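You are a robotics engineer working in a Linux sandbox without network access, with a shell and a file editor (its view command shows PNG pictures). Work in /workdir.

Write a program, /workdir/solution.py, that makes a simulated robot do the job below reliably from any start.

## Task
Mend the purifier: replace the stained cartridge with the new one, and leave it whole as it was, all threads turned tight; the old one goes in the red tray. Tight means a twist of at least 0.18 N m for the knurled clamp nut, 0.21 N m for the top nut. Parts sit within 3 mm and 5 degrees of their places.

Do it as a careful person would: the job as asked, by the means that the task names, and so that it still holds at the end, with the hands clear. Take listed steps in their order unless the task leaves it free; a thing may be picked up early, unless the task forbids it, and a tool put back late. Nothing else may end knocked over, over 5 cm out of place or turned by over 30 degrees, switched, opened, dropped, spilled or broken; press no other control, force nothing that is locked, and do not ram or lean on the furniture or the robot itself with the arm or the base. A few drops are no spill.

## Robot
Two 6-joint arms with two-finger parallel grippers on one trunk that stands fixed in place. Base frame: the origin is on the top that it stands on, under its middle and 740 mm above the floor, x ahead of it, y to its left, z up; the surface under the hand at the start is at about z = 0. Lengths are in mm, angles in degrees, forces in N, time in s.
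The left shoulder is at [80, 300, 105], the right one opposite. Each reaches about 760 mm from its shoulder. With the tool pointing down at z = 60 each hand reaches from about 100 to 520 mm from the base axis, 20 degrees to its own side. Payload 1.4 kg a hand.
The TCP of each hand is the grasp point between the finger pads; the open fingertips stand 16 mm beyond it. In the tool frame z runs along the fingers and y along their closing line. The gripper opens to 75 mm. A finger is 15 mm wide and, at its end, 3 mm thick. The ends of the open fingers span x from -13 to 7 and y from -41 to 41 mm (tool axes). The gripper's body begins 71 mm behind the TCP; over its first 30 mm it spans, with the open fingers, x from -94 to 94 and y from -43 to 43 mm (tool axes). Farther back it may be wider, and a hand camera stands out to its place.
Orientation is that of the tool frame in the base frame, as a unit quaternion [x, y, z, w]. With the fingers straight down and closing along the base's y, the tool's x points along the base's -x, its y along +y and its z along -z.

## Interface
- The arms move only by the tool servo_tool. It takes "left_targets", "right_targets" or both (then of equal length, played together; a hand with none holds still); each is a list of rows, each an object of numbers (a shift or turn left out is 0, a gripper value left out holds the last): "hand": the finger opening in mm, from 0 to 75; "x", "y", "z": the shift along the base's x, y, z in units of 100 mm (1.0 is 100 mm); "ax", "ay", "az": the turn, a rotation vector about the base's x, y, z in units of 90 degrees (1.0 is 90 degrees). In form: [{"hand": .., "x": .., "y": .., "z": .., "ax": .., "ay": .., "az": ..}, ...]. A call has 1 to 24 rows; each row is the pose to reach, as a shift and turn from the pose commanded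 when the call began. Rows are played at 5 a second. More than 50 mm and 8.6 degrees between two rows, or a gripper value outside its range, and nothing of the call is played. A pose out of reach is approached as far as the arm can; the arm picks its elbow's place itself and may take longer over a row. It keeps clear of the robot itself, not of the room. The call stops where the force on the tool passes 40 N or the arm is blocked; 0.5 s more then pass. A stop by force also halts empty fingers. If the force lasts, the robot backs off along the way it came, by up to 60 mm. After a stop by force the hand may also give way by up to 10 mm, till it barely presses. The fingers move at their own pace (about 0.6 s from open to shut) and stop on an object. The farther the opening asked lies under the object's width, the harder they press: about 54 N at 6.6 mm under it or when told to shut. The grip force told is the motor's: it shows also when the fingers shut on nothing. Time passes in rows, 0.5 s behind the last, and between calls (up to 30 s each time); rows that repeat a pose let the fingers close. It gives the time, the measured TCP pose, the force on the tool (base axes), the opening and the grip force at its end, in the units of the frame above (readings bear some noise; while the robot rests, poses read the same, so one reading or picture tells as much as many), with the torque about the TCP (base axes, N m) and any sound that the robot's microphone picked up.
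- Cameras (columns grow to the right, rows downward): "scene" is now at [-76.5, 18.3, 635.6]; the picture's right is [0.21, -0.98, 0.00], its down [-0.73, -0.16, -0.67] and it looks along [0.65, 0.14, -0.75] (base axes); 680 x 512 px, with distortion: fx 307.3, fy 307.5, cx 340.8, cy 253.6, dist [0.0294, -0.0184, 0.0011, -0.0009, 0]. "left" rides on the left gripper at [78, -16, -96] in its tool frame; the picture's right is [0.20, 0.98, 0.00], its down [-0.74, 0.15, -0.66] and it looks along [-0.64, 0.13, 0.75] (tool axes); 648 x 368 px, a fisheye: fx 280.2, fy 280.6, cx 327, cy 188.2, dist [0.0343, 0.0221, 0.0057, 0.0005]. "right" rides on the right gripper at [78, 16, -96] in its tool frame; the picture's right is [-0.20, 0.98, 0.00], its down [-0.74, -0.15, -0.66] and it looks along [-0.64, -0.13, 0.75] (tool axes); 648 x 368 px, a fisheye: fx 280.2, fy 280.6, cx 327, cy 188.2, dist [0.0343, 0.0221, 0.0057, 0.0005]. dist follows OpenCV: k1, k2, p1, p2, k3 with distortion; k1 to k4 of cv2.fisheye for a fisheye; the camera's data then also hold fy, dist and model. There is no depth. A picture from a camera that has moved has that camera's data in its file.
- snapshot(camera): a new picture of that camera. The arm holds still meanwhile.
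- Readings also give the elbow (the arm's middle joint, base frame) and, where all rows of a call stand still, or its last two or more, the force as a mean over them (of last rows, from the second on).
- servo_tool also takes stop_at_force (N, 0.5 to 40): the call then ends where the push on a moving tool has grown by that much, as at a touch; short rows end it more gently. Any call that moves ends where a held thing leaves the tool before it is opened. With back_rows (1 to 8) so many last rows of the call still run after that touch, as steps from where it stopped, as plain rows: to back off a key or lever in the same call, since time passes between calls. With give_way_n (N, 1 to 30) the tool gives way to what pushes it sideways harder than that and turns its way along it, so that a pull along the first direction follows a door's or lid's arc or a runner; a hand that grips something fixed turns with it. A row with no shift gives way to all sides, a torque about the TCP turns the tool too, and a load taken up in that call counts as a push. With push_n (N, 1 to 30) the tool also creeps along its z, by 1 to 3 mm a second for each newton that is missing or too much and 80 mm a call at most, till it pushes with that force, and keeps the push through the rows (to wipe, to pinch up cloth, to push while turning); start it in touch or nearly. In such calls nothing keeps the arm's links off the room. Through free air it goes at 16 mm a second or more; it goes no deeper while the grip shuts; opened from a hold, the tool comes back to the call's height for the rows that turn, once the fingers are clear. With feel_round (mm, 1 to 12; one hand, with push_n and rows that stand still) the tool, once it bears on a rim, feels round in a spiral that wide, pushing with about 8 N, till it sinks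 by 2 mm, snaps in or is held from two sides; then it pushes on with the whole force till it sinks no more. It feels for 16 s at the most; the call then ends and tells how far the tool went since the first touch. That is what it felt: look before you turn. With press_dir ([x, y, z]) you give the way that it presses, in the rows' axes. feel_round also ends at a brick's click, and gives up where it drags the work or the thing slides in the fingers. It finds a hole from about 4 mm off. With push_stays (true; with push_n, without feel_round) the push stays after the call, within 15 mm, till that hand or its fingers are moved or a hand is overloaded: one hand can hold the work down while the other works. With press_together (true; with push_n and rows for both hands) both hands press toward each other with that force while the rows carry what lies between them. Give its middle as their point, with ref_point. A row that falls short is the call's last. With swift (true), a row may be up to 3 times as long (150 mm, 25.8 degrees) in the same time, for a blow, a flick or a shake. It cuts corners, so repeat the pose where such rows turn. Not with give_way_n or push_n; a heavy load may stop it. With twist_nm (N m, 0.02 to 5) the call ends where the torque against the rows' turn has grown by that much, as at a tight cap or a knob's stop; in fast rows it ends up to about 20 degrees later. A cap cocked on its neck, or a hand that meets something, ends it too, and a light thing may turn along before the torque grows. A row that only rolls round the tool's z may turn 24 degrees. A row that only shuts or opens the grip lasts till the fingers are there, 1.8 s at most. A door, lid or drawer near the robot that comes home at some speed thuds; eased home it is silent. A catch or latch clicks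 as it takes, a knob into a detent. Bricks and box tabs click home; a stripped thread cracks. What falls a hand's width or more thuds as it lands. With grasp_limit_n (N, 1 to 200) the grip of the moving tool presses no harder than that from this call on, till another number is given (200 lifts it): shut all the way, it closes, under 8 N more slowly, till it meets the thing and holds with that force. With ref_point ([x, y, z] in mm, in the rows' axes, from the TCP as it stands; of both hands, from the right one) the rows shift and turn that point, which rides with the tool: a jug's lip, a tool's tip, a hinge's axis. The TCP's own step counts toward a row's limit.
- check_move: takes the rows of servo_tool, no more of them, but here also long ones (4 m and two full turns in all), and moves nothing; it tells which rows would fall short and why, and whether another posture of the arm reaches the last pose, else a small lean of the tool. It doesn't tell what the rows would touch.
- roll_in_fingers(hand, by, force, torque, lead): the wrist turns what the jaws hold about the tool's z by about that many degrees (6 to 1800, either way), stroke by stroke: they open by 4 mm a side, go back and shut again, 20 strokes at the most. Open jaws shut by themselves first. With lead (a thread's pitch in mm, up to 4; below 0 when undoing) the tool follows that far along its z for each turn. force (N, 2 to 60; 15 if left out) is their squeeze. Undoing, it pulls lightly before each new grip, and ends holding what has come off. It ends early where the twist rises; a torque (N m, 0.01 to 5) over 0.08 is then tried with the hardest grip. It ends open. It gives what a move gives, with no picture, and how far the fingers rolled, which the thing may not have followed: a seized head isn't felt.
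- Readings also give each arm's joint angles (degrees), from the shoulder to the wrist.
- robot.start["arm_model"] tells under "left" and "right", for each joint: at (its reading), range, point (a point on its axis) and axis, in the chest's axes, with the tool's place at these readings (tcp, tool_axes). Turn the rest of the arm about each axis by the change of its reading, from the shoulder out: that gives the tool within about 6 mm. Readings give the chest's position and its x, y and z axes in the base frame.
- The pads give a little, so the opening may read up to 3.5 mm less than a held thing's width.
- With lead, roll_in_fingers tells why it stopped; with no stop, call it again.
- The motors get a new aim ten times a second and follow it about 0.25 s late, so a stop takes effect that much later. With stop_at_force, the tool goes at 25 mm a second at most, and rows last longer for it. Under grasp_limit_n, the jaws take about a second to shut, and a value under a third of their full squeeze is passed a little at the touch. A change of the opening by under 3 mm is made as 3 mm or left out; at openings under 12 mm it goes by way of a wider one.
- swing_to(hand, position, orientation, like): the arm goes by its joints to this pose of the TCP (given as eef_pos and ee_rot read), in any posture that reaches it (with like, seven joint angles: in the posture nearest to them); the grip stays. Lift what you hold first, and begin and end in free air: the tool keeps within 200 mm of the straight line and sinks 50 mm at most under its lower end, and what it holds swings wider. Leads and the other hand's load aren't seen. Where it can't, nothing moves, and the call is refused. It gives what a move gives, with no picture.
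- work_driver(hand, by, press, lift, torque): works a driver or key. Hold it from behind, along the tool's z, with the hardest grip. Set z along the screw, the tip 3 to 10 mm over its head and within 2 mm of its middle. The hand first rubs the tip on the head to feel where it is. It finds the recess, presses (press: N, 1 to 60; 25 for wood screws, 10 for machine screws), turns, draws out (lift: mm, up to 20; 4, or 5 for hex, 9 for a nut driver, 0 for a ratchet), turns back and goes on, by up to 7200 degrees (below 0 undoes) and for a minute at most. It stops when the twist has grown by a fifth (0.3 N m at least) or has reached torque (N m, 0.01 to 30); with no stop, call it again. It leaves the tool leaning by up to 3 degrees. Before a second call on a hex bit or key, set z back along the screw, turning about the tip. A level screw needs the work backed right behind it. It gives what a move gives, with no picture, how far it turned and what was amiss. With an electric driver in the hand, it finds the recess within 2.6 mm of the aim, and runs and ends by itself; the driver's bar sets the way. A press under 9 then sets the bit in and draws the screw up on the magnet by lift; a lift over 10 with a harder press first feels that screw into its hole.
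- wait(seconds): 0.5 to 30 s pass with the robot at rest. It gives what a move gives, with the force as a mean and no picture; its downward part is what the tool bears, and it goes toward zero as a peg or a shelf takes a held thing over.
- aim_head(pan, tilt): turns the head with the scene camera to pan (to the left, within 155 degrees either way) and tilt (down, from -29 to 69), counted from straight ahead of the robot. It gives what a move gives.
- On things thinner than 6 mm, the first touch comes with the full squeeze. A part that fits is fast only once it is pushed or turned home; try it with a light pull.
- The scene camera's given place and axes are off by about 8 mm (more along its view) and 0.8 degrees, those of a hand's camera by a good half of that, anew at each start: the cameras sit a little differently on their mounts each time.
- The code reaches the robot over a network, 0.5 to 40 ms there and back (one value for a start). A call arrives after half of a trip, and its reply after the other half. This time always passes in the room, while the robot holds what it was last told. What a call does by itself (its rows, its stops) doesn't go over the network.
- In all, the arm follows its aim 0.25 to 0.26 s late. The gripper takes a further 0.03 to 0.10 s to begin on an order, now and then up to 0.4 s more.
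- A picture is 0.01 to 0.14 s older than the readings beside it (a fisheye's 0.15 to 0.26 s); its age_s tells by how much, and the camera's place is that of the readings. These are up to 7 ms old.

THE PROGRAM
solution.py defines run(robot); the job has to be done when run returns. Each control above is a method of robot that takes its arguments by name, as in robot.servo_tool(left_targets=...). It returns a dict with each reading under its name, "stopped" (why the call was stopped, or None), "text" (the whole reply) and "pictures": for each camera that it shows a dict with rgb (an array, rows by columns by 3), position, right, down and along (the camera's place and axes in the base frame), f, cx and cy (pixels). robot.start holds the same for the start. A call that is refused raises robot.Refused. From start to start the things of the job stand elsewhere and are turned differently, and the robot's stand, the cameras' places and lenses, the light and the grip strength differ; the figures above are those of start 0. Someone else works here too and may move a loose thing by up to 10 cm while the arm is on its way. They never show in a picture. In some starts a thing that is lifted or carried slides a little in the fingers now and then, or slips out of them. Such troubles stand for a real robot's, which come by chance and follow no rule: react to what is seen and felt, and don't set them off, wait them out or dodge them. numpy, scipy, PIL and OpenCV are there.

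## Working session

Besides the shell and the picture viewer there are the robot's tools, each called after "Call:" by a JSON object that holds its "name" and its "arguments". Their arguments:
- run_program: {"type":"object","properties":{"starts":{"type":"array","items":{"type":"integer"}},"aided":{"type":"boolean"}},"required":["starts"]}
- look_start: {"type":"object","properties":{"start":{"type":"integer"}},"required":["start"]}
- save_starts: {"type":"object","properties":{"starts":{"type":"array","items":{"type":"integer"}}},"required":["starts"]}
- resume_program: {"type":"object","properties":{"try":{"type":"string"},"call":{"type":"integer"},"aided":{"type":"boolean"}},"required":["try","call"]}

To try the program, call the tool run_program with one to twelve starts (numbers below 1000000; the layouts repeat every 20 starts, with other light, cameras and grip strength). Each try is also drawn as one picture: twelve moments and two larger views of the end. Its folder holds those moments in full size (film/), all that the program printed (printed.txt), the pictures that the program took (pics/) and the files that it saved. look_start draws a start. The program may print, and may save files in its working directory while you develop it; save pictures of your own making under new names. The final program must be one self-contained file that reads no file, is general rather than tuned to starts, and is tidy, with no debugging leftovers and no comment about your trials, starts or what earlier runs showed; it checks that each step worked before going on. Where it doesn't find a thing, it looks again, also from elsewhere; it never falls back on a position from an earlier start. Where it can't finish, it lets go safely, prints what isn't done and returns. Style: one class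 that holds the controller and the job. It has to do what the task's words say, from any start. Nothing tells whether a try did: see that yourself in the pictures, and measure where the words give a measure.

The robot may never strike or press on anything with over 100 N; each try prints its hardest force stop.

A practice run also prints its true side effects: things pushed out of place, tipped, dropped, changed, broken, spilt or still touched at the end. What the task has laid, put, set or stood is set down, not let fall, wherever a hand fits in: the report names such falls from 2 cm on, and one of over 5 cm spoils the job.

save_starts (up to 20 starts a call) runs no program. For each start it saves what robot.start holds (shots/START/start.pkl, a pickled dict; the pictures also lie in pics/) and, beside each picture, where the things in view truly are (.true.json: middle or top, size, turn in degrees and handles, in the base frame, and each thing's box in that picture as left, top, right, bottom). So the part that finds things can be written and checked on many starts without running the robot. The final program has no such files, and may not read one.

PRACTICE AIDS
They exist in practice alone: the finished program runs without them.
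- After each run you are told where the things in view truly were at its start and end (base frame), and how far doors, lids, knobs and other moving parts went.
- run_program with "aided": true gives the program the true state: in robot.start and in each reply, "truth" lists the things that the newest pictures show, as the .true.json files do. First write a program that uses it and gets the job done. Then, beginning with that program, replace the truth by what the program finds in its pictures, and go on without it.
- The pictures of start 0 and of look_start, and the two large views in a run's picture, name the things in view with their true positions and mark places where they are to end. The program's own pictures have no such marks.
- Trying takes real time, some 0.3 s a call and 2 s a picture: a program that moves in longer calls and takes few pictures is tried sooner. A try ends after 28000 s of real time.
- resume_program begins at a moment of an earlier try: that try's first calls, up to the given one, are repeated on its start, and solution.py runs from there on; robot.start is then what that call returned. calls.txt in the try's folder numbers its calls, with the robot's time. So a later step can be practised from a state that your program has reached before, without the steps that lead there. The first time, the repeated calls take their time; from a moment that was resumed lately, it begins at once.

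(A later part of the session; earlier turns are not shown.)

```bash
cd /workdir; cat src/a_head.py src/b_things.py src/e_arm.py
```

```text
"""Replace the stained cartridge of a water purifier with a two-armed robot.

The purifier is a stack on a rod: cartridge, pressure disc, clamp nut, housing, top nut.
The parts come off one by one and are parked on the table, the old cartridge goes in the
red tray, and the stack is rebuilt round the new one.

The arms' readings are millimetres and degrees off, so every step is aimed by the hand's
camera: models of the things are fitted to the edges in its pictures, and each sight of
the purifier also refines a model of that arm's error.

Lengths are in mm and angles in degrees. A pose is a 4 x 4 matrix in the base frame.
"""
from types import SimpleNamespace as Record

import cv2
import numpy as np
from numpy.linalg import inv, norm
from scipy.spatial.transform import Rotation


# ---------------------------------------------------------------- geometry

UP = np.array([0.0, 0.0, 1.0])


def unit(vectors):
    return vectors / (norm(vectors, axis=-1, keepdims=True) + 1e-12)


def wrapped(angle):
    return (angle + 180) % 360 - 180


def bearing(vector):
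    return np.degrees(np.arctan2(vector[1], vector[0]))


def pose(position=(0, 0, 0), turn=(0, 0, 0)):
    """The pose with this position and rotation vector."""
    result = np.eye(4)
    result[:3, :3] = cv2.Rodrigues(np.radians(np.asarray(turn, float)))[0]
    result[:3, 3] = position
    return result


def turn_of(transform):
    return Rotation.from_matrix(transform[:3, :3]).as_rotvec(degrees=True)


def moved(transform, points):
    return np.asarray(points) @ transform[:3, :3].T + transform[:3, 3]


def nudged(transform, change, pivot):
    """Shift by change[:3] and turn by change[3:] about the pivot."""
    return pose(pivot + change[:3], change[3:]) @ pose(-pivot) @ transform


def tilt_of(transform):
    return np.degrees(np.arccos(np.clip(transform[2, 2], -1, 1)))


def circle(radius, height, count=48):
    angles = np.linspace(0, 2 * np.pi, count, endpoint=False)
    return np.c_[radius * np.cos(angles), radius * np.sin(angles), np.full(count, height)]


def cylinder(radius, low, high, colour, fillet=0.0, rims=(), bore=-np.inf):
    """A solid is a convex core swollen by a fillet. rims: the radii of sharp edges on its faces."""
    inner = radius - fillet

    def distance(points):
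        off_axis = np.hypot(points[..., 0], points[..., 1])
        across = np.maximum(off_axis - inner, bore - off_axis)
        along = np.abs(points[..., 2] - (low + high) / 2) - (high - low) / 2 + fillet
        outside = np.hypot(np.maximum(across, 0), np.maximum(along, 0))
        return outside + np.minimum(np.maximum(across, along), 0) - fillet

    core = np.vstack([circle(inner, low + fillet), circle(inner, high - fillet)])
    rims = [(circle(size, height, 24), facing) for size in rims for height, facing in ((high, UP), (low, -UP))]
    return Record(core=core, fillet=fillet, colour=colour, distance=distance, rims=rims)


def box(low, high, colour, fillet=0.0):
    low, high = np.array(low, float) + fillet, np.array(high, float) - fillet

    def distance(points):
        beyond = np.maximum(low - points, points - high)
        return norm(np.maximum(beyond, 0), axis=-1) + np.minimum(beyond.max(-1), 0) - fillet

    core = np.array(np.meshgrid(*zip(low, high))).reshape(3, -1).T
    return Record(core=core, fillet=fillet, colour=colour, distance=distance, rims=[])


def raised(solid, height):
    offset = height * UP
    return Record(core=solid.core + offset, fillet=solid.fillet, colour=solid.colour,
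                  distance=lambda points: solid.distance(points - offset),
                  rims=[(rim + offset, facing) for rim, facing in solid.rims])


# ---------------------------------------------------------------- the things

def cartridge(colour):
    return [cylinder(21.15, 28.4, 35, "blue", rims=(6.2, 21.15)), cylinder(20.9, -28.4, 28.4, colour),
            cylinder(21.15, -35, -28.4, "blue", rims=(6.2, 21.15))]


def part(solids, radius, height, seat, grip, width, gates, lead=0.0):
    """A part's origin is its middle. seat: the height of its underside in the purifier; grip: how far
    under its top it is gripped; width: what the fingers then read; gates: the heights of its underside
    where it may catch on the way down the rod; lead: the pitch of its thread."""
    return Record(solids=solids, radius=radius, height=height, seat=seat, grip=grip, width=width, gates=gates,
                  lead=lead)


PARTS = {
    "top nut": part([cylinder(16.45, -9, 9, "blue", 1.5)], 16, 18, 134, 4.5, 30.5, [144], lead=1.0),
    "housing": part([cylinder(29, -55, 55, "black", rims=(4, 29))], 29, 110, 24, 18, 57, [144, 38]),
    "clamp nut": part([cylinder(13.15, -7, 7, "brass", rims=(4.2, 13.15))], 13, 14, 106, 2, 24, [144], lead=1.25),
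    "disc": part([cylinder(20.1, -6.3, 6, "orange", rims=(4.7, 20.1))], 20, 12, 94, 0, 36.5, [144, 102]),
    "old cartridge": part(cartridge("table"), 21, 70, 24, 14, 38, [144, 31.8]),
    "new cartridge": part(cartridge("white"), 21, 70, 24, 14, 38, [144, 31.8]),
}
ORDER = ["new cartridge", "disc", "clamp nut", "housing", "top nut"]
ROD_TIP = 144.0
# The foot stands loose: the variance of x, y and yaw that a piece of work on it adds.
DRIFT = np.diag([0.7, 0.7, 0.5]) ** 2
FOOT = box([-69.3, -56.15, 0], [69.3, 56.15, 22.8], "white", 9.1)
FRAME = [FOOT, cylinder(35.5, 22, 29.5, None, bore=31), cylinder(5.7, 22, 31, "blue", 1.5),
         cylinder(3.9, 30, 117, None, 1.0), cylinder(2.65, 113, ROD_TIP, None, 1.3)]
# The foot's outline doesn't tell at which end the spout is, so both ends are kept clear.
SPOUTS = [box([45, 25, 0], [100, 55, 112], None), box([-100, -55, 0], [-45, -25, 112], None)]
TRAY, TRAY_FLOOR = [box([-65, -55, 0], [65, 55, 30], "red", 8)], 4.0
LEAFLET, LEAFLET_LEAN = [box([0, -240, -60], [80, 240, 330], "white")], 36.0
MAST = [cylinder(50, 0, 700, None)]
ARM_BASE = [cylinder(98, 0, 100, None), cylinder(55, 0, 160, None)]


def seated(name):
    """The solids of a part at its place in the purifier."""
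    return [raised(solid, PARTS[name].seat + PARTS[name].height / 2) for solid in PARTS[name].solids]


# ---------------------------------------------------------------- the hands

HANDS = ("left", "right")
GRIP_POINT = np.array([-1.5, 0.0, 7.0])
MOUNTS = {"left": pose([78.3, -16.2, -96.1], [-34.38, -27.93, 74.69]),
          "right": pose([78.3, 16.2, -96.1], [-29.5, -36.25, 96.82])}
# Corners of a finger's outline in tool axes; y counts outward from its pad.
FINGER_BACK = np.array([[6.4, 0.2, 14.2], [7.2, 2.75, 14.2], [7.2, 7.6, -13.3], [7.4, 23.3, -51.4]])
FINGER_FRONT = np.array([[6.4, 0.2, 14.2], [-4.6, -0.15, 13.15], [-32.9, 0.95, -18.6]])


def finger_distance(points, opening):
    """About how far points in tool axes lie outside the fingers and the gripper's body."""
    x, y, z = points[..., 0], np.abs(points[..., 1]) - opening / 2, points[..., 2]
    thickness = np.interp(z, [-70, -51, -13.3, 14.2], [25, 23.3, 7.6, 2.7])
    finger = np.max([z - 14.2, x - 7.2, 0.75 * (0.89 * (z - 13.2) - 4.6 - x), -y, y - thickness], axis=0)
    return np.minimum(finger, np.max([z + 68, x - 25, np.abs(points[..., 1]) - 65], axis=0))


# ---------------------------------------------------------------- the arms

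JOINTS = [0, 1, 3, 4, 5, 6]
# An arm's error is a sum of joint offsets, sag of four joints, an offset of the tool, an offset
# of the base, and play that holds only near the present posture. These are their deviations.
PLAY = np.array([0.8, 0.8, 0.8, 0.3, 0.3, 0.3])
BACKLASH = 0.4
ERROR_SPREAD = np.r_[0.7, 0.7, 0.7, 1.5, 1.5, 2.5, [0.6] * 4, [1.5] * 3, [0.4] * 3, 12, 12, 2, 1.5, PLAY]


def make_arm(start, hand):
    model, chest = start["arm_model"][hand], np.array(start["chest position"])
    tool = pose(np.array(model["tcp"]) + chest)
    tool[:3, :3] = Rotation.from_matrix(np.array(model["tool_axes"]).T).as_matrix()
    points = np.array(model["point"])[JOINTS] + chest
    return Record(rest=np.array(model["at"])[JOINTS], limits=np.array(model["range"])[JOINTS], tool=tool,
                  points=points, axes=unit(np.array(model["axis"])[JOINTS]), base=points[0] * [1, 1, 0],
                  side=1 if hand == "left" else -1, mount=MOUNTS[hand], joints=np.array(model["at"])[JOINTS],
                  error=np.zeros(len(ERROR_SPREAD)), doubt=np.diag(ERROR_SPREAD ** 2))


def forward(arm, joints):
    """The tool's pose at these joint angles, with a point on each joint's axis and that axis."""
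    chain, points, axes = np.eye(4), np.empty((6, 3)), np.empty((6, 3))
    for k, (point, axis, angle) in enumerate(zip(arm.points, arm.axes, joints - arm.rest)):
        points[k], axes[k] = chain[:3, :3] @ point + chain[:3, 3], chain[:3, :3] @ axis
        step = pose(point, axis * angle)
        step[:3, 3] -= step[:3, :3] @ point
        chain = chain @ step
    return chain @ arm.tool, points, axes


def error_slopes(tool, points, axes):
    """How each term of the arm's error shifts and turns the tool; the first six are the joints'."""
    slopes = np.zeros((6, len(ERROR_SPREAD)))
    slopes[:3, :6], slopes[3:, :6] = np.radians(np.cross(axes, tool[:3, 3] - points)).T, axes.T
    levers = tool[:3, 3] - 100 * tool[:3, 2] - points
    load = axes[:, 1] * levers[:, 0] - axes[:, 0] * levers[:, 1]
    slopes[:, 6:10] = slopes[:, 1:5] * load[1:5] / [300, 300, 100, 100]
    slopes[:3, 10:13] = slopes[3:, 13:16] = tool[:3, :3]
    slopes[:3, 16:19], slopes[:, 20:] = np.eye(3), np.eye(6)
    slopes[[0, 1, 5], 19] = np.radians(-tool[1, 3]), np.radians(tool[0, 3] - 280), 1
    return slopes


def true_tool(arm, joints):
    """Where the tool is believed to be at these joint readings, with the error and its slopes."""
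    tool, points, axes = forward(arm, joints)
    slopes = error_slopes(tool, points, axes)
    error = slopes[:, :-6] @ arm.error[:-6] + play_kept(joints - arm.joints) * arm.error[-6:]
    return Record(pose=nudged(tool, error, tool[:3, 3]), error=error, slopes=slopes, points=points)


def solve_joints(arm, target, guess=None, margin=2.0):
    """The joint readings that truly put the tool at the target, or None if it is out of reach."""
    facing = -arm.side * bearing(target[:3, 3] - arm.base)
    joints = np.array([facing, 0, 90, 60, 90, 0] if guess is None else guess, float)
    weights = np.array([1, 1, 1, 3.5, 3.5, 3.5])
    for _ in range(16):
        tool = true_tool(arm, joints)
        turn = np.degrees(cv2.Rodrigues(target[:3, :3] @ tool.pose[:3, :3].T)[0][:, 0])
        miss = weights * np.r_[target[:3, 3] - tool.pose[:3, 3], turn]
        if norm(miss) < 0.2:
            room = np.minimum(joints - arm.limits[:, 0], arm.limits[:, 1] - joints)
            return joints if room.min() > margin else None
        slopes = weights[:, None] * tool.slopes[:, :6]
        step = np.linalg.solve(slopes.T @ slopes + 0.01 * np.eye(6), slopes.T @ miss)
        joints += step * min(1, 35 / np.abs(step).max())
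    return None


def play_kept(travel):
    """The play found in one posture says less the farther the joints turn from it."""
    return np.exp(-norm(travel) / 40)


def track_joints(arm, joints):
    kept = np.r_[np.ones(len(arm.error) - 6), np.full(6, play_kept(joints - arm.joints))]
    arm.joints, arm.error = joints, arm.error * kept
    arm.doubt = arm.doubt * np.outer(kept, kept) + np.diag((1 - kept ** 2) * ERROR_SPREAD ** 2)


def share_of(fit, prior, slopes, doubt):
    """A Kalman update: the part of a fit's change that falls to one of its causes, and the doubt left of it."""
    gain = doubt @ slopes.T @ inv(prior)
    return gain @ fit.change, doubt - gain @ (prior - fit.covariance) @ gain.T


def hand_pose(point, heading, pitch):
    """The tool with its grip point here, its fingers down and leaning by pitch toward the heading."""
    return pose(point, [0, 0, heading]) @ pose(turn=[0, 180 - pitch, 0]) @ pose(-GRIP_POINT)


def heading_of(tool):
    return bearing(tool[:3, 1]) - 90


def grip_of(name, pitch):
    """The pose in tool axes of an upright part that is gripped at this pitch."""
    return inv(hand_pose((PARTS[name].height / 2 - PARTS[name].grip) * UP, 0, pitch))


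def holding_upright(grip, middle, heading):
    """The tool's pose that has a part with this grip upright with its middle here."""
    return pose(middle, [0, 0, heading - heading_of(inv(grip))]) @ inv(grip)


def wide_for(name):
    return min(75.0, 2 * PARTS[name].radius + 22)


def lifted(transform, height):
    return pose(height * UP) @ transform


def hand_spheres(arm, opening):
    """Spheres (x, y, z, radius) that cover the hand: those of the fingers, and those of the rest."""
    finger = np.array([[1, 1, 9, 6], [-3, 2, -3, 9], [-8, 4, -20, 12], [-26, 4, -24, 10], [-6, 12, -48, 15],
                       [-42, 9, -50, 14], [-78, 10, -72, 15]]) + [0, opening / 2, 0, 0]
    body = [[x, y, -88, 20] for x in (-74, -35, 5) for y in (-45, 0, 45)]
    body += [[0, 0, -135, 36], [0, 0, -185, 42], [45, 0, -125, 22], [84, -17 * arm.side, -104, 30]]
    return np.vstack([finger, finger * [1, -1, 1, 1]]), np.array(body, float)


def clearances(tools, spheres, obstacles):
    """For each of the tool's poses, how far the spheres stay from the obstacles."""
    centres = np.array([moved(tool, spheres[:, :3]) for tool in tools])
    gaps = [solid.distance(local) for placed, solids in obstacles for local in [moved(inv(placed), centres)]
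            for solid in solids]
    return (np.min(gaps, axis=0) - spheres[:, 3]).min(1)


def steps_between(first, last, length, angle):
    """Poses on the straight way from the first to the last, no farther apart than length and angle."""
    shift, turn = last[:3, 3] - first[:3, 3], turn_of(last @ inv(first))
    count = int(max(norm(shift) / length, norm(turn) / angle)) + 1
    return [nudged(first, np.r_[shift, turn] * k / count, first[:3, 3]) for k in range(1, count + 1)]


def joint_steps(arm, first, last, length, angle):
    """Like steps_between, along the straight way in joint angles."""
    count = 1
    while True:
        tools = [true_tool(arm, joints).pose for joints in np.linspace(first, last, count + 1)]
        excess = max(max(norm(b[:3, 3] - a[:3, 3]) / length, norm(turn_of(b @ inv(a))) / angle)
                     for a, b in zip(tools, tools[1:]))
        if excess <= 1:
            return tools[1:]
        count = int(count * excess) + 1
```

```bash
cd /workdir; cat src/f_class.py
```

```text
# ---------------------------------------------------------------- the job

class Mender:
    """Drives the robot through the job. A step that goes wrong raises RuntimeError and is tried again."""

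    def __init__(self, robot):
        self.robot, self.reading = robot, dict(robot.start)
        self.arms = {hand: make_arm(robot.start, hand) for hand in HANDS}
        self.aims = {hand: self.read_pose(hand) for hand in HANDS}
        self.purifier = self.tray = self.leaflet = self.held = self.dropped = None
        self.drift = np.zeros((3, 3))
        self.stack, self.above_seat = ["old cartridge", *ORDER[1:]], 0.0
        self.loose, self.fitted = {}, []
        self.spots = np.zeros((0, 3))

    # ------------------------------------------------------------ moving

    def call(self, control, **arguments):
        reply = getattr(self.robot, control)(**arguments)
        self.reading.update(reply)
        for hand, arm in self.arms.items():
            track_joints(arm, np.array(self.reading[hand + "_joint angles"])[JOINTS])
        return reply

    def read_pose(self, hand):
        result = pose(self.reading[hand + "_eef_pos"])
        result[:3, :3] = Rotation.from_quat(self.reading[hand + "_ee_rot"]).as_matrix()
        return result

    def opening(self, hand):
        return self.reading[hand + "_gripper_width"]

    def tool(self, hand):
        """Where the hand truly is, as far as known."""
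        arm, read = self.arms[hand], self.read_pose(hand)
        return nudged(read, true_tool(arm, arm.joints).error, read[:3, 3])

    def play(self, hand, targets, openings=None, touching=False, **options):
        """Pass through these true poses, one a row; openings maps rows to finger openings.

        A hand that is touching something is off its aim, so its rows count from the aim, not the reading."""
        arm, joints = self.arms[hand], self.arms[hand].joints
        aims = []
        for target in targets:
            joints = solve_joints(arm, target, joints, margin=-3)
            if joints is None:
                raise RuntimeError(f"the {hand} hand can't reach")
            aims.append(nudged(target, -true_tool(arm, joints).error, target[:3, 3]))
        origin = self.aims[hand] if touching else self.read_pose(hand)
        for first in range(0, len(aims), 24):
            rows = []
            for index, aim in enumerate(aims[first:first + 24], first):
                change = np.r_[(aim[:3, 3] - origin[:3, 3]) / 100, turn_of(aim @ inv(origin)) / 90]
                rows.append(dict(zip(("x", "y", "z", "ax", "ay", "az"), change.tolist())))
                if openings and index in openings:
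                    rows[-1]["hand"] = float(openings[index])
            reply = self.call("servo_tool", **{hand + "_targets": rows}, **options)
            origin = self.aims[hand] = self.read_pose(hand) if reply["stopped"] else aim
            self.check_hold(hand, reply["stopped"] or "")
            if reply["stopped"]:
                return reply["stopped"]
        return None

    def check_hold(self, hand, stop):
        held = self.held
        if held and held.hand == hand and ("left the tool" in stop or self.opening(hand) < PARTS[held.name].width - 5):
            self.held, self.dropped = None, Record(name=held.name, hand=hand, pose=self.tool(hand) @ held.grip)
            raise RuntimeError(f"the {held.name} slipped out of the fingers")

    def slide(self, hand, target, step=25.0, **options):
        """Go straight to the target by so many mm a row."""
        return self.play(hand, [*steps_between(self.tool(hand), target, step, 6), target], **options)

    def settle(self, hand, target, tolerance=0.6):
        """Go straight to the target through free air, and make up for the arm's sag."""
        for _ in range(3):
            miss = inv(target) @ self.tool(hand)
            if norm(miss[:3, 3]) < tolerance and norm(turn_of(miss)) < tolerance:
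                break
            if self.slide(hand, target):
                raise RuntimeError(f"the {hand} hand was stopped")

    def set_fingers(self, hand, opening, **options):
        self.call("servo_tool", **{hand + "_targets": [{"hand": float(opening)}]}, **options)

    def obstacles(self, hand, ignored=()):
        """What this hand must keep clear of; ignored may name loose parts, the "stack" and the "tray"."""
        other = self.tool("right" if hand == "left" else "left")
        things = [(np.eye(4), MAST), (other, [box([-95, -65, -230], [110, 65, 15], None)]),
                  (pose(self.arms[hand].base), ARM_BASE)]
        things += [(placed, PARTS[name].solids) for name, placed in self.loose.items() if name not in ignored]
        if self.purifier is not None:
            tower = [] if "stack" in ignored else [cylinder(30, 0, self.purifier_top(), None)]
            things.append((self.purifier, [FOOT, *SPOUTS, *tower]))
        if self.tray is not None and "tray" not in ignored:
            things.append((self.tray, TRAY))
        if self.leaflet is not None:
            things.append((self.leaflet, LEAFLET))
        return things

    def room(self, hand, tools, opening, ignored=(), load=None):
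        """For each pose, the gap between the hand with its load and the things round it."""
        fingers, body = hand_spheres(self.arms[hand], opening)
        spheres = np.vstack([fingers, body])
        if load:
            points = moved(load.grip, np.vstack([solid.core[::6] for solid in PARTS[load.name].solids]))
            spheres = np.vstack([spheres, np.c_[points, np.zeros(len(points))]])
        above_table = clearances(tools, body, [(np.eye(4), [box([-900, -900, -500], [900, 900, 8], None)])])
        return np.minimum(clearances(tools, spheres, self.obstacles(hand, ignored)), above_table)

    def waypoints(self, hand, tool, joints, height, draw_in):
        """Joint angles that rise from this pose toward the height, and then perhaps draw the hand in."""
        arm, points = self.arms[hand], [joints]
        for rise in np.arange(20, height - tool[2, 3] + 20, 20):
            higher = solve_joints(arm, lifted(tool, rise), points[-1])
            if higher is None:
                break
            points = [joints, higher]
        if draw_in:
            outward = tool[:3, 3] * [1, 1, 0] - arm.base
            place = arm.base + unit(outward) * np.clip(norm(outward), 260, 330) + height * UP
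            points.append(solve_joints(arm, hand_pose(place, bearing(outward), 38)))
        return [point for point in points if point is not None]

    def leave_rod(self, hand):
        """If the fingers or their load are round the rod, lift them straight off it."""
        tool, load = self.tool(hand), self.held and self.held.hand == hand
        lowest = self.underside() if load else tool[2, 3] - 18
        rise = self.purifier_top() + 10 - lowest
        if self.purifier is not None and norm(tool[:2, 3] - self.purifier[:2, 3]) < 35 and rise > 6:
            if self.slide(hand, lifted(tool, rise), 12):
                raise RuntimeError(f"the {hand} hand is caught on the rod")

    def purifier_top(self):
        return 152 + self.above_seat if "top nut" in self.stack else ROD_TIP

    def travel(self, hand, goal, opening=None):
        """Go to the goal by the lowest route that keeps clear of everything."""
        self.leave_rod(hand)
        arm, start = self.arms[hand], self.tool(hand)
        end = solve_joints(arm, goal, margin=0)
        if end is None:
            raise RuntimeError(f"the {hand} hand can't reach")
        load, routes = self.held if self.held and self.held.hand == hand else None, []
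        for height, draw_in in ((0, False), (150, False), (210, False), (280, False), (290, True)):
            route = self.waypoints(hand, start, arm.joints, height, draw_in)
            route += self.waypoints(hand, goal, end, height, draw_in)[::-1]
            tools = [start] + [tool for a, b in zip(route, route[1:]) for tool in joint_steps(arm, a, b, 15, 8)]
            gaps = self.room(hand, tools, max(opening or 0, self.opening(hand)), load=load)
            way = np.r_[0, np.cumsum([norm(b[:3, 3] - a[:3, 3]) for a, b in zip(tools, tools[1:])])]
            wanted = np.minimum(28, np.minimum(gaps[0] + 0.15 * way, gaps[-1] + 0.15 * (way[-1] - way)))
            routes.append((np.min(gaps - wanted), route))
            if routes[-1][0] > -2:
                break
        _, route = max(routes, key=lambda option: option[0])
        tools = [tool for a, b in zip(route, route[1:]) for tool in joint_steps(arm, a, b, 40, 7.5)]
        if self.play(hand, [*tools, goal], None if opening is None else {0: opening}):
            raise RuntimeError(f"the {hand} hand was stopped on its way")
        self.settle(hand, goal, 3.0)
        if norm(self.tool(hand)[:3, 3] - goal[:3, 3]) > 8:
            raise RuntimeError(f"the {hand} hand fell short")

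    def lookout(self, hand, azimuth=10.0, turn=0.0, reach=215.0):
        """A pose above everything from which the hand's camera overlooks the table."""
        arm = self.arms[hand]
        place = moved(pose(arm.base, [0, 0, arm.side * azimuth]), [reach, 0, 190])
        return hand_pose(place, arm.side * (azimuth + turn), 16 + (reach - 215) / 15)

    def rest(self, hand):
        if norm(self.tool(hand)[:3, 3] - self.lookout(hand)[:3, 3]) > 30:
            self.travel(hand, self.lookout(hand), 75)

    # ------------------------------------------------------------ seeing

    def look(self, camera):
        picture = self.call("snapshot", camera=camera)["pictures"][camera]
        if camera == "scene":
            return make_view(picture, given_pose(picture))
        tool = self.tool(camera)
        return make_view(picture, tool @ self.arms[camera].mount, tool, self.opening(camera))

    def calibrate(self, hand):
        """Find how the camera sits on the hand from where the fingers show in its picture."""
        arm, fits = self.arms[hand], []
        for opening in (75, 45, 60):
            self.set_fingers(hand, opening)
            view = self.look(hand)
            edges = finger_edges(view)
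            prior = spread([2.5, 2.5, 6], 0.3, view.pose)
            fit = fit_edges(view, lambda *_: edges, view.tool, prior, view.pose[:3, 3], (24, 12, 12, 8, 5, 3, 2, 2))
            if fit.support > 0.7:
                fits.append(inv(fit.pose) @ view.pose)
        if not fits:
            raise RuntimeError(f"the {hand} camera doesn't show the fingers")
        change = np.mean([np.r_[fit[:3, 3] - arm.mount[:3, 3], turn_of(fit @ inv(arm.mount))] for fit in fits], 0)
        arm.mount = nudged(arm.mount, change, arm.mount[:3, 3])

    def purifier_solids(self):
        """The solids of the purifier as it stands; a topmost part that is off its seat is left out."""
        names = self.stack[:-1] if self.above_seat else self.stack
        if "housing" in self.stack:
            return FRAME[:2] + FRAME[4:] + [solid for name in names[3:] for solid in seated(name)]
        return FRAME + [solid for name in names for solid in seated(name)]

    def screens(self, view, ignored=()):
        """The known things that may hide others in this view."""
        things = [(placed, PARTS[name].solids) for name, placed in self.loose.items() if name not in ignored]
        if self.purifier is not None and "stack" not in ignored:
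            things.append((self.purifier, self.purifier_solids()))
        if self.held and view.tool is not None and self.held.name not in ignored:
            things.append((self.tool(self.held.hand) @ self.held.grip, PARTS[self.held.name].solids))
        return things

    def sight_purifier(self, hand, view):
        """Correct the arm's error, the view's pose and the purifier's drift by where the purifier shows."""
        arm, foot = self.arms[hand], self.purifier[:3, 3]
        arm.doubt[-6:-3, -6:-3] += BACKLASH ** 2 * np.eye(3)
        slopes, drifts = true_tool(arm, arm.joints).slopes, np.eye(6)[:, [0, 1, 5]]
        drifts[:3, 2] = np.radians(np.cross(UP, view.tool[:3, 3] - foot))
        prior = slopes @ arm.doubt @ slopes.T + drifts @ self.drift @ drifts.T
        reach = 60 if np.trace(prior[:3, :3]) > 40 else 16
        screens = [screen for screen in self.screens(view, ["stack"])
                   if norm(screen[0][:2, 3] - view.pose[:2, 3]) < norm(foot[:2] - view.pose[:2, 3]) + 60]
        fit = fit_body(view, self.purifier_solids(), self.purifier, prior, screens, view.tool[:3, 3],
                       (reach, 12, 8, 5, 3, 2, 2))
        if fit.support < 0.5 or fit.count < 50:
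            return False
        correction, arm.doubt = share_of(fit, prior, -slopes, arm.doubt)
        (x, y, yaw), self.drift = share_of(fit, prior, drifts, self.drift)
        arm.error += correction
        self.purifier = nudged(self.purifier, np.array([x, y, 0, 0, 0, yaw]), foot)
        view.tool = self.tool(hand)
        view.pose = view.tool @ arm.mount
        return True

    def spot_on_rod(self, name, view):
        """Whether the view shows the part on top of the others on the rod; notes how far above its seat."""
        size, usable = PARTS[name], open_pixels(view, self.screens(view, ["stack", name]))
        seat, found = self.purifier @ pose((size.seat + size.height / 2) * UP), []
        for height in sorted({0, 6 * size.lead, *(gate - size.seat for gate in size.gates[1:])}):
            fit = fit_body(view, size.solids, lifted(seat, height), spread([1, 1, 3], 1), [(self.purifier, FRAME)],
                           reaches=(9, 6, 4, 3, 2, 2))
            found.append((fit.support * resemblance(view, size.solids, fit.pose, usable), fit.pose[2, 3] - seat[2, 3]))
        score, height = max(found)
        if score > 0.3:
            self.above_seat = height
        return score > 0.3

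    def measure_grip(self, view):
        """Find how the held part now sits in the fingers."""
        held, size = self.held, PARTS[self.held.name]
        pivot, fits = moved(view.tool, GRIP_POINT), []
        for swing, doubt in ((0, 1.5), (0, 8), (-15, 8), (15, 8), (-35, 10), (35, 10)):
            start = nudged(view.tool @ held.grip, np.r_[0, 0, 0, swing * view.tool[:3, 1]], pivot)
            fits.append(fit_body(view, size.solids, start, spread([4, 1, 4], [1, doubt, 1], view.tool), pivot=pivot))
            if fits[-1].support > 0.65:
                break
        best = max(fits, key=lambda fit: fit.support)
        if best.support > 0.4:
            held.grip = inv(view.tool) @ best.pose
        return best.support > 0.4

    def floor_at(self, point):
        """The height of what a thing would rest on here; None off the table or under the leaflet."""
        point = point * [1, 1, 0]
        if not (40 < point[0] < 620 and abs(point[1]) < 620):
            return None
        if self.leaflet is not None and LEAFLET[0].distance(moved(inv(self.leaflet), point)) < -15:
            return None
        if self.purifier is not None and FOOT.distance(moved(inv(self.purifier), point + 11 * UP)) < 0:
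            return 23.0
        return 2.0

    def spot_part(self, name, view):
        """Look for a loose part in this view and note where it is."""
        last = self.loose.get(name)
        fits = find_body(view, PARTS[name].solids, stances_of(name), self.floor_at, self.screens(view, [name]), last)
        if not fits or fits[0].score < 0.45:
            return False
        middle, axis = fits[0].pose[:3, 3], fits[0].pose[:3, 2]
        if abs(axis[2]) > 0.7:
            self.loose[name] = pose(middle)
        else:
            axis = -axis if last is not None and axis @ last[:3, 2] < 0 else axis
            self.loose[name] = pose(middle, [0, 0, bearing(axis)]) @ pose(turn=[0, 90, 0])
        return True

    def spot_tray(self, view):
        stances = [pose(turn=[0, 0, yaw]) for yaw in range(0, 180, 15)]
        fits = find_body(view, TRAY, stances, self.floor_at, self.screens(view), self.tray)
        if not fits or fits[0].score < 0.6:
            return False
        self.tray = pose(fits[0].pose[:3, 3] * [1, 1, 0], [0, 0, bearing(fits[0].pose[:3, 0])])
        return True

    def spot_purifier(self, view):
        solids = seated("top nut") + seated("housing") + [FOOT]
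        fits = find_body(view, solids, [pose(turn=[0, 0, yaw]) for yaw in range(0, 180, 15)], self.floor_at)
        if not fits or fits[0].score < 0.55:
            return False
        self.purifier = pose(fits[0].pose[:3, 3] * [1, 1, 0], [0, 0, bearing(fits[0].pose[:3, 0])])
        return True

    def viewpoints(self):
        """Views of the table from one place after another."""
        free = [hand for hand in HANDS if not self.held or self.held.hand != hand]
        for hand in free:
            self.rest(hand)
        yield from (self.look(camera) for camera in ("scene", *free))
        for pan in (25, -25, 0):
            self.call("aim_head", pan=pan, tilt=52)
            yield self.look("scene")
        for azimuth, turn in ((-25, 0), (-50, -30), (-30, 45), (35, 15), (10, -60)):
            for hand in free:
                self.travel(hand, self.lookout(hand, azimuth, turn), 75)
                view = self.look(hand)
                if self.purifier is not None:
                    self.sight_purifier(hand, view)
                yield view
                self.rest(hand)

    def seek(self, name, spot):
        if not any(spot(view) for view in self.viewpoints()):
            raise RuntimeError(f"the {name} is nowhere to be seen")

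    def seek_part(self, name):
        self.seek(name, lambda view: self.spot_part(name, view))

    def survey(self):
        """Calibrate the hands, find the things of the job and map the bare table."""
        self.call("aim_head", pan=0, tilt=52)
        for hand in HANDS:
            self.slide(hand, pose([-70, 0, 25]) @ self.tool(hand), 35)
            self.travel(hand, self.lookout(hand))
            self.calibrate(hand)
        self.seek("purifier", self.spot_purifier)
        view = self.look("scene")
        self.leaflet = find_leaflet(view)
        grid = np.stack([*np.mgrid[60:561:10, -540:541:10], np.zeros((51, 109))], -1)
        bare = cv2.medianBlur(bare_table(view, grid)[0].astype(np.uint8), 3)
        margin = 10 * cv2.distanceTransform(np.pad(bare, 1), cv2.DIST_L2, 5)[1:-1, 1:-1]
        self.spots = grid[::2, ::2][margin[::2, ::2] >= 50]
        if not self.spot_tray(view):
            self.seek("red tray", self.spot_tray)
        if not self.spot_part("new cartridge", view):
            self.seek_part("new cartridge")
        for hand in HANDS:
            self.face_purifier(hand)
            self.rest(hand)

    def face_purifier(self, hand):
        """Take this hand's bearings on the purifier from a safe distance."""
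        arm = self.arms[hand]
        toward = self.purifier[:3, 3] - arm.base
        for turn, back in ((0, 110), (20, 110), (-20, 60)):
            self.travel(hand, self.lookout(hand, arm.side * bearing(toward), turn, np.clip(norm(toward) - back, 215, 330)))
            if self.sight_purifier(hand, self.look(hand)):
                return
        raise RuntimeError(f"the {hand} camera doesn't make out the purifier")
```

```bash
cd /workdir; cat src/g_handle.py
```

```text
    # ------------------------------------------------------------ planning

    def on_rod(self, name):
        """A place: where the part's middle is, how far it is lifted from there, and what it may be near."""
        size = PARTS[name]
        return Record(middle=self.purifier[:3, 3] + (size.seat + size.height / 2) * UP,
                      rise=ROD_TIP + 14 - size.seat, ignored=["stack", name], turning=size.lead > 0)

    def on_table(self, name, middle):
        return Record(middle=middle, rise=PARTS[name].grip + 32, ignored=[name], turning=False)

    def in_tray(self, name):
        return Record(middle=self.tray[:3, 3] + (TRAY_FLOOR + PARTS[name].height / 2) * UP,
                      rise=55, ignored=["tray", name], turning=False)

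    def swing(self, hand, name, grip, middle, heading):
        """The headings between which the hand can turn a nut here."""
        arm, ends = self.arms[hand], []
        for sense in (-1, 1):
            joints, reached = None, heading
            for trial in heading + sense * np.arange(0, 81, 8):
                tool = holding_upright(grip, middle + 10 * UP, trial)
                joints = solve_joints(arm, tool, joints, margin=4)
                if joints is None or self.room(hand, [lifted(tool, -10)], 45, ["stack", name])[0] < 10:
                    break
                reached = trial
            ends.append(reached)
        return ends

    def plan_place(self, hand, name, grip, place):
        """The best heading for having the part upright at the place: the tool's pose and a cost, or None."""
        arm, best = self.arms[hand], None
        outward = place.middle * [1, 1, 0] - arm.base
        for offset in sorted(range(-165, 181, 15), key=abs) if norm(outward) < 600 else []:
            if best and best.cost < abs(offset) / 10:
                break
            tool = holding_upright(grip, place.middle, bearing(outward) + offset)
            if moved(tool, [0, 0, 100])[:2] @ unit(outward)[:2] < tool[:2, 3] @ unit(outward)[:2] - 45:
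                continue
            joints = solve_joints(arm, tool, margin=4)
            if joints is None or solve_joints(arm, lifted(tool, place.rise), joints) is None:
                continue
            tools = [lifted(tool, rise) for rise in np.linspace(0, place.rise, 4)]
            gap = self.room(hand, tools, wide_for(name), place.ignored).min()
            cost = abs(offset) / 10 + max(0, 30 - gap) ** 2 / 40
            if gap > 3 and (not best or cost < best.cost):
                best = Record(hand=hand, grip=grip, tool=tool, cost=cost)
        if best:
            best.cost += max(0, norm(outward) - 330) / 25
        if best and place.turning:
            first, last = self.swing(hand, name, grip, place.middle, heading_of(best.tool))
            best.cost += 2000 / (last - first + 1) - 12
        return best

    def plan_carry(self, name, *places):
        """The hand, grip and tool pose at the first place that suit all the places best, or None."""
        options = []
        for hand in HANDS:
            for pitch in (20, 26, 32, 38, 44, 14):
                plans, cost = [], abs(pitch - 20) / 3
                for place in places:
                    if all(plans) and all(cost < option[0] for option in options):
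                        plans.append(self.plan_place(hand, name, grip_of(name, pitch), place))
                        cost += plans[-1].cost if plans[-1] else np.inf
                if len(plans) == len(places) and all(plans):
                    options.append((cost, plans[0]))
        return min(options, key=lambda option: option[0])[1] if options else None

    def plan_parking(self, hand, name, grip, fetcher):
        """A bare spot of the table for the part, clear of everything and handy for the hand that fetches it."""
        size, spots = PARTS[name], self.spots
        gaps = clearances([pose(spot + 15 * UP) for spot in spots], np.zeros((1, 4)), self.obstacles(hand, [name]))
        reach = {side: norm(spots - self.arms[side].base, axis=1) for side in (hand, fetcher)}
        costs = np.maximum(0, 100 + size.radius - gaps) / 6 + norm(spots - self.purifier[:3, 3], axis=1) / 70
        costs += sum(np.maximum(0, np.abs(distance - 310) - 40) / 8 for distance in reach.values())
        usable = (gaps > size.radius + 35) & (reach[hand] > 190) & (reach[hand] < 480)
        best = None
        for index in [k for k in np.argsort(costs) if usable[k]][:40]:
            if best and best.cost < costs[index] + 2:
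                break
            place = self.on_table(name, spots[index] + size.height / 2 * UP)
            plan = self.plan_place(hand, name, grip, place)
            if plan and (not best or plan.cost + costs[index] < best.cost):
                best = Record(place=place, tool=plan.tool, cost=plan.cost + costs[index])
        return best

    def plan_standing(self, name, fetcher):
        """A grip on a lying part from which a quarter turn about the closing line stands it up, or None."""
        size, lying, options = PARTS[name], self.loose[name], []
        for hand in HANDS:
            for down in (lying[:3, 2], -lying[:3, 2]):
                point = lying[:3, 3] - down * max(0, size.height / 2 - 16) + 2 * UP
                for pitch in (38, 32, -42, -50, -58):
                    tool = hand_pose(point, bearing(down * pitch), pitch)
                    joints = solve_joints(self.arms[hand], tool, margin=4)
                    if joints is None or solve_joints(self.arms[hand], lifted(tool, 70), joints) is None:
                        continue
                    gap = self.room(hand, [lifted(tool, rise) for rise in (0, 25, 50)], wide_for(name), [name]).min()
                    grip = inv(tool) @ pose(lying[:3, 3], [0, 0, bearing(down)]) @ pose(turn=[0, -90, 0])
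                    parking = self.plan_parking(hand, name, grip, fetcher) if gap > 3 else None
                    if parking:
                        cost = parking.cost + max(0, 30 - gap) ** 2 / 40 + np.abs(joints[4:] - [90, 0]).sum() / 30
                        options.append(Record(hand=hand, grip=grip, tool=tool, cost=cost))
        return min(options, key=lambda option: option.cost, default=None)

    # ------------------------------------------------------------ taking and setting down

    def begin(self, plan, rise, name):
        """Bring the planned hand, open, above its part; the other one makes way."""
        self.rest("right" if plan.hand == "left" else "left")
        self.travel(plan.hand, lifted(plan.tool, rise), wide_for(name))

    def shut(self, hand, name, grip):
        self.set_fingers(hand, 0)
        if abs(self.opening(hand) - PARTS[name].width) > 4:
            self.set_fingers(hand, wide_for(name))
            raise RuntimeError(f"the fingers missed the {name}")
        self.held = Record(name=name, hand=hand, grip=grip)

    def let_go(self, rise):
        """Open the fingers and lift them clear."""
        hand, name, self.held = self.held.hand, self.held.name, None
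        self.set_fingers(hand, wide_for(name))
        self.slide(hand, lifted(self.tool(hand), rise), 12)

    def take(self, name, plan):
        """Close in on a loose part, looking on the way, and lift it. False if it has to be planned anew."""
        hand, planned, rise = plan.hand, self.loose[name], PARTS[name].grip + 32
        self.begin(plan, rise, name)
        for height, allowed in ((rise, 30), (0, 7)):
            before = self.loose[name]
            seen = self.spot_part(name, self.look(hand))
            change = inv(before) @ self.loose[name]
            if not seen or norm(change[:3, 3]) > allowed or tilt_of(change) > 15:
                self.slide(hand, lifted(self.tool(hand), rise - height))
                if not seen:
                    self.seek_part(name)
                return False
            target = self.loose[name] @ inv(planned) @ plan.tool
            if height:
                self.settle(hand, lifted(target, height), 2.0)
            self.settle(hand, target, 2.0 if height else 0.8)
        self.shut(hand, name, plan.grip)
        del self.loose[name]
        self.slide(hand, lifted(target, rise), 12)
        self.measure_grip(self.look(hand))
        return True

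    def press_down(self, hand, target, deepest):
        """Sink to the target and on till the hand stops following; how far above the target it bears."""
        for depth in np.arange(2, deepest + 1, 4):
            self.slide(hand, lifted(target, -depth), 4, touching=depth > 2)
            height = self.tool(hand)[2, 3] - target[2, 3]
            if height + depth > 2.5:
                return height
        return -np.inf

    def set_down(self, place, heading):
        """Stand the held part at the place, which it is already above, and let go."""
        hand, name = self.held.hand, self.held.name
        target = holding_upright(self.held.grip, place.middle, heading)
        self.settle(hand, lifted(target, 7), 1.5)
        if not -9 < self.press_down(hand, target, 12) < 6:
            self.slide(hand, lifted(target, place.rise))
            return False
        self.loose[name] = pose((self.tool(hand) @ self.held.grip)[:3, 3])
        self.let_go(place.rise)
        return True

    def park(self, fetcher=None):
        """Stand the held part on a bare spot of the table."""
        hand, name = self.held.hand, self.held.name
        for attempt in range(6):
            plan = self.plan_parking(hand, name, self.held.grip, fetcher or hand)
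            if plan is None:
                break
            self.travel(hand, lifted(plan.tool, plan.place.rise))
            view = self.look(hand)
            self.measure_grip(view)
            patch = plan.place.middle * [1, 1, 0] + np.vstack([circle(radius, 0, 24) for radius in (10, 25, 40)])
            bare, seen = bare_table(view, patch, self.screens(view))
            if (attempt > 2 or bare.sum() >= 0.85 * seen.sum()) and self.set_down(plan.place, heading_of(plan.tool)):
                return
            self.spots = self.spots[norm(self.spots - plan.place.middle * [1, 1, 0], axis=1) > 60]
        raise RuntimeError(f"there is no room to set the {name} down")

    def hand_for(self, name, place):
        plan = self.plan_carry(name, place)
        if plan is None:
            raise RuntimeError(f"no hand can take the {name} to its place")
        return plan.hand

    def stand_up(self, name, destination):
        """Stand a lying part on its end."""
        fetcher = self.hand_for(name, destination)
        for _ in range(6):
            if tilt_of(self.loose[name]) < 45:
                return
            plan = self.plan_standing(name, fetcher)
            if plan is None:
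                raise RuntimeError(f"no hand can get at the {name}")
            if self.take(name, plan):
                self.park(fetcher)
        raise RuntimeError(f"the {name} could not be stood up")

    def pick_up(self, name, destination):
        """Get a loose part upright into a hand that can take it to the destination."""
        for _ in range(8):
            if tilt_of(self.loose[name]) > 45:
                self.stand_up(name, destination)
            source = self.on_table(name, self.loose[name][:3, 3])
            direct = self.plan_carry(name, source, destination)
            plan = direct or self.plan_carry(name, source)
            if plan is None:
                raise RuntimeError(f"no hand can get at the {name}")
            if self.take(name, plan):
                if direct:
                    return
                self.park(self.hand_for(name, destination))
        raise RuntimeError(f"the {name} could not be picked up")

    def discard(self):
        """Stand the held part in the red tray, or park it for a hand that can."""
        hand, name = self.held.hand, self.held.name
        for _ in range(4):
            place = self.in_tray(name)
            plan = self.plan_place(hand, name, self.held.grip, place)
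            if plan is None:
                return self.park(self.hand_for(name, place))
            self.travel(hand, lifted(plan.tool, place.rise))
            view = self.look(hand)
            self.measure_grip(view)
            if not self.spot_tray(view):
                self.seek("red tray", self.spot_tray)
            elif norm(self.in_tray(name).middle - place.middle) < 25:
                if self.set_down(self.in_tray(name), heading_of(plan.tool)):
                    return None
        raise RuntimeError(f"the {name} could not be set in the tray")
```

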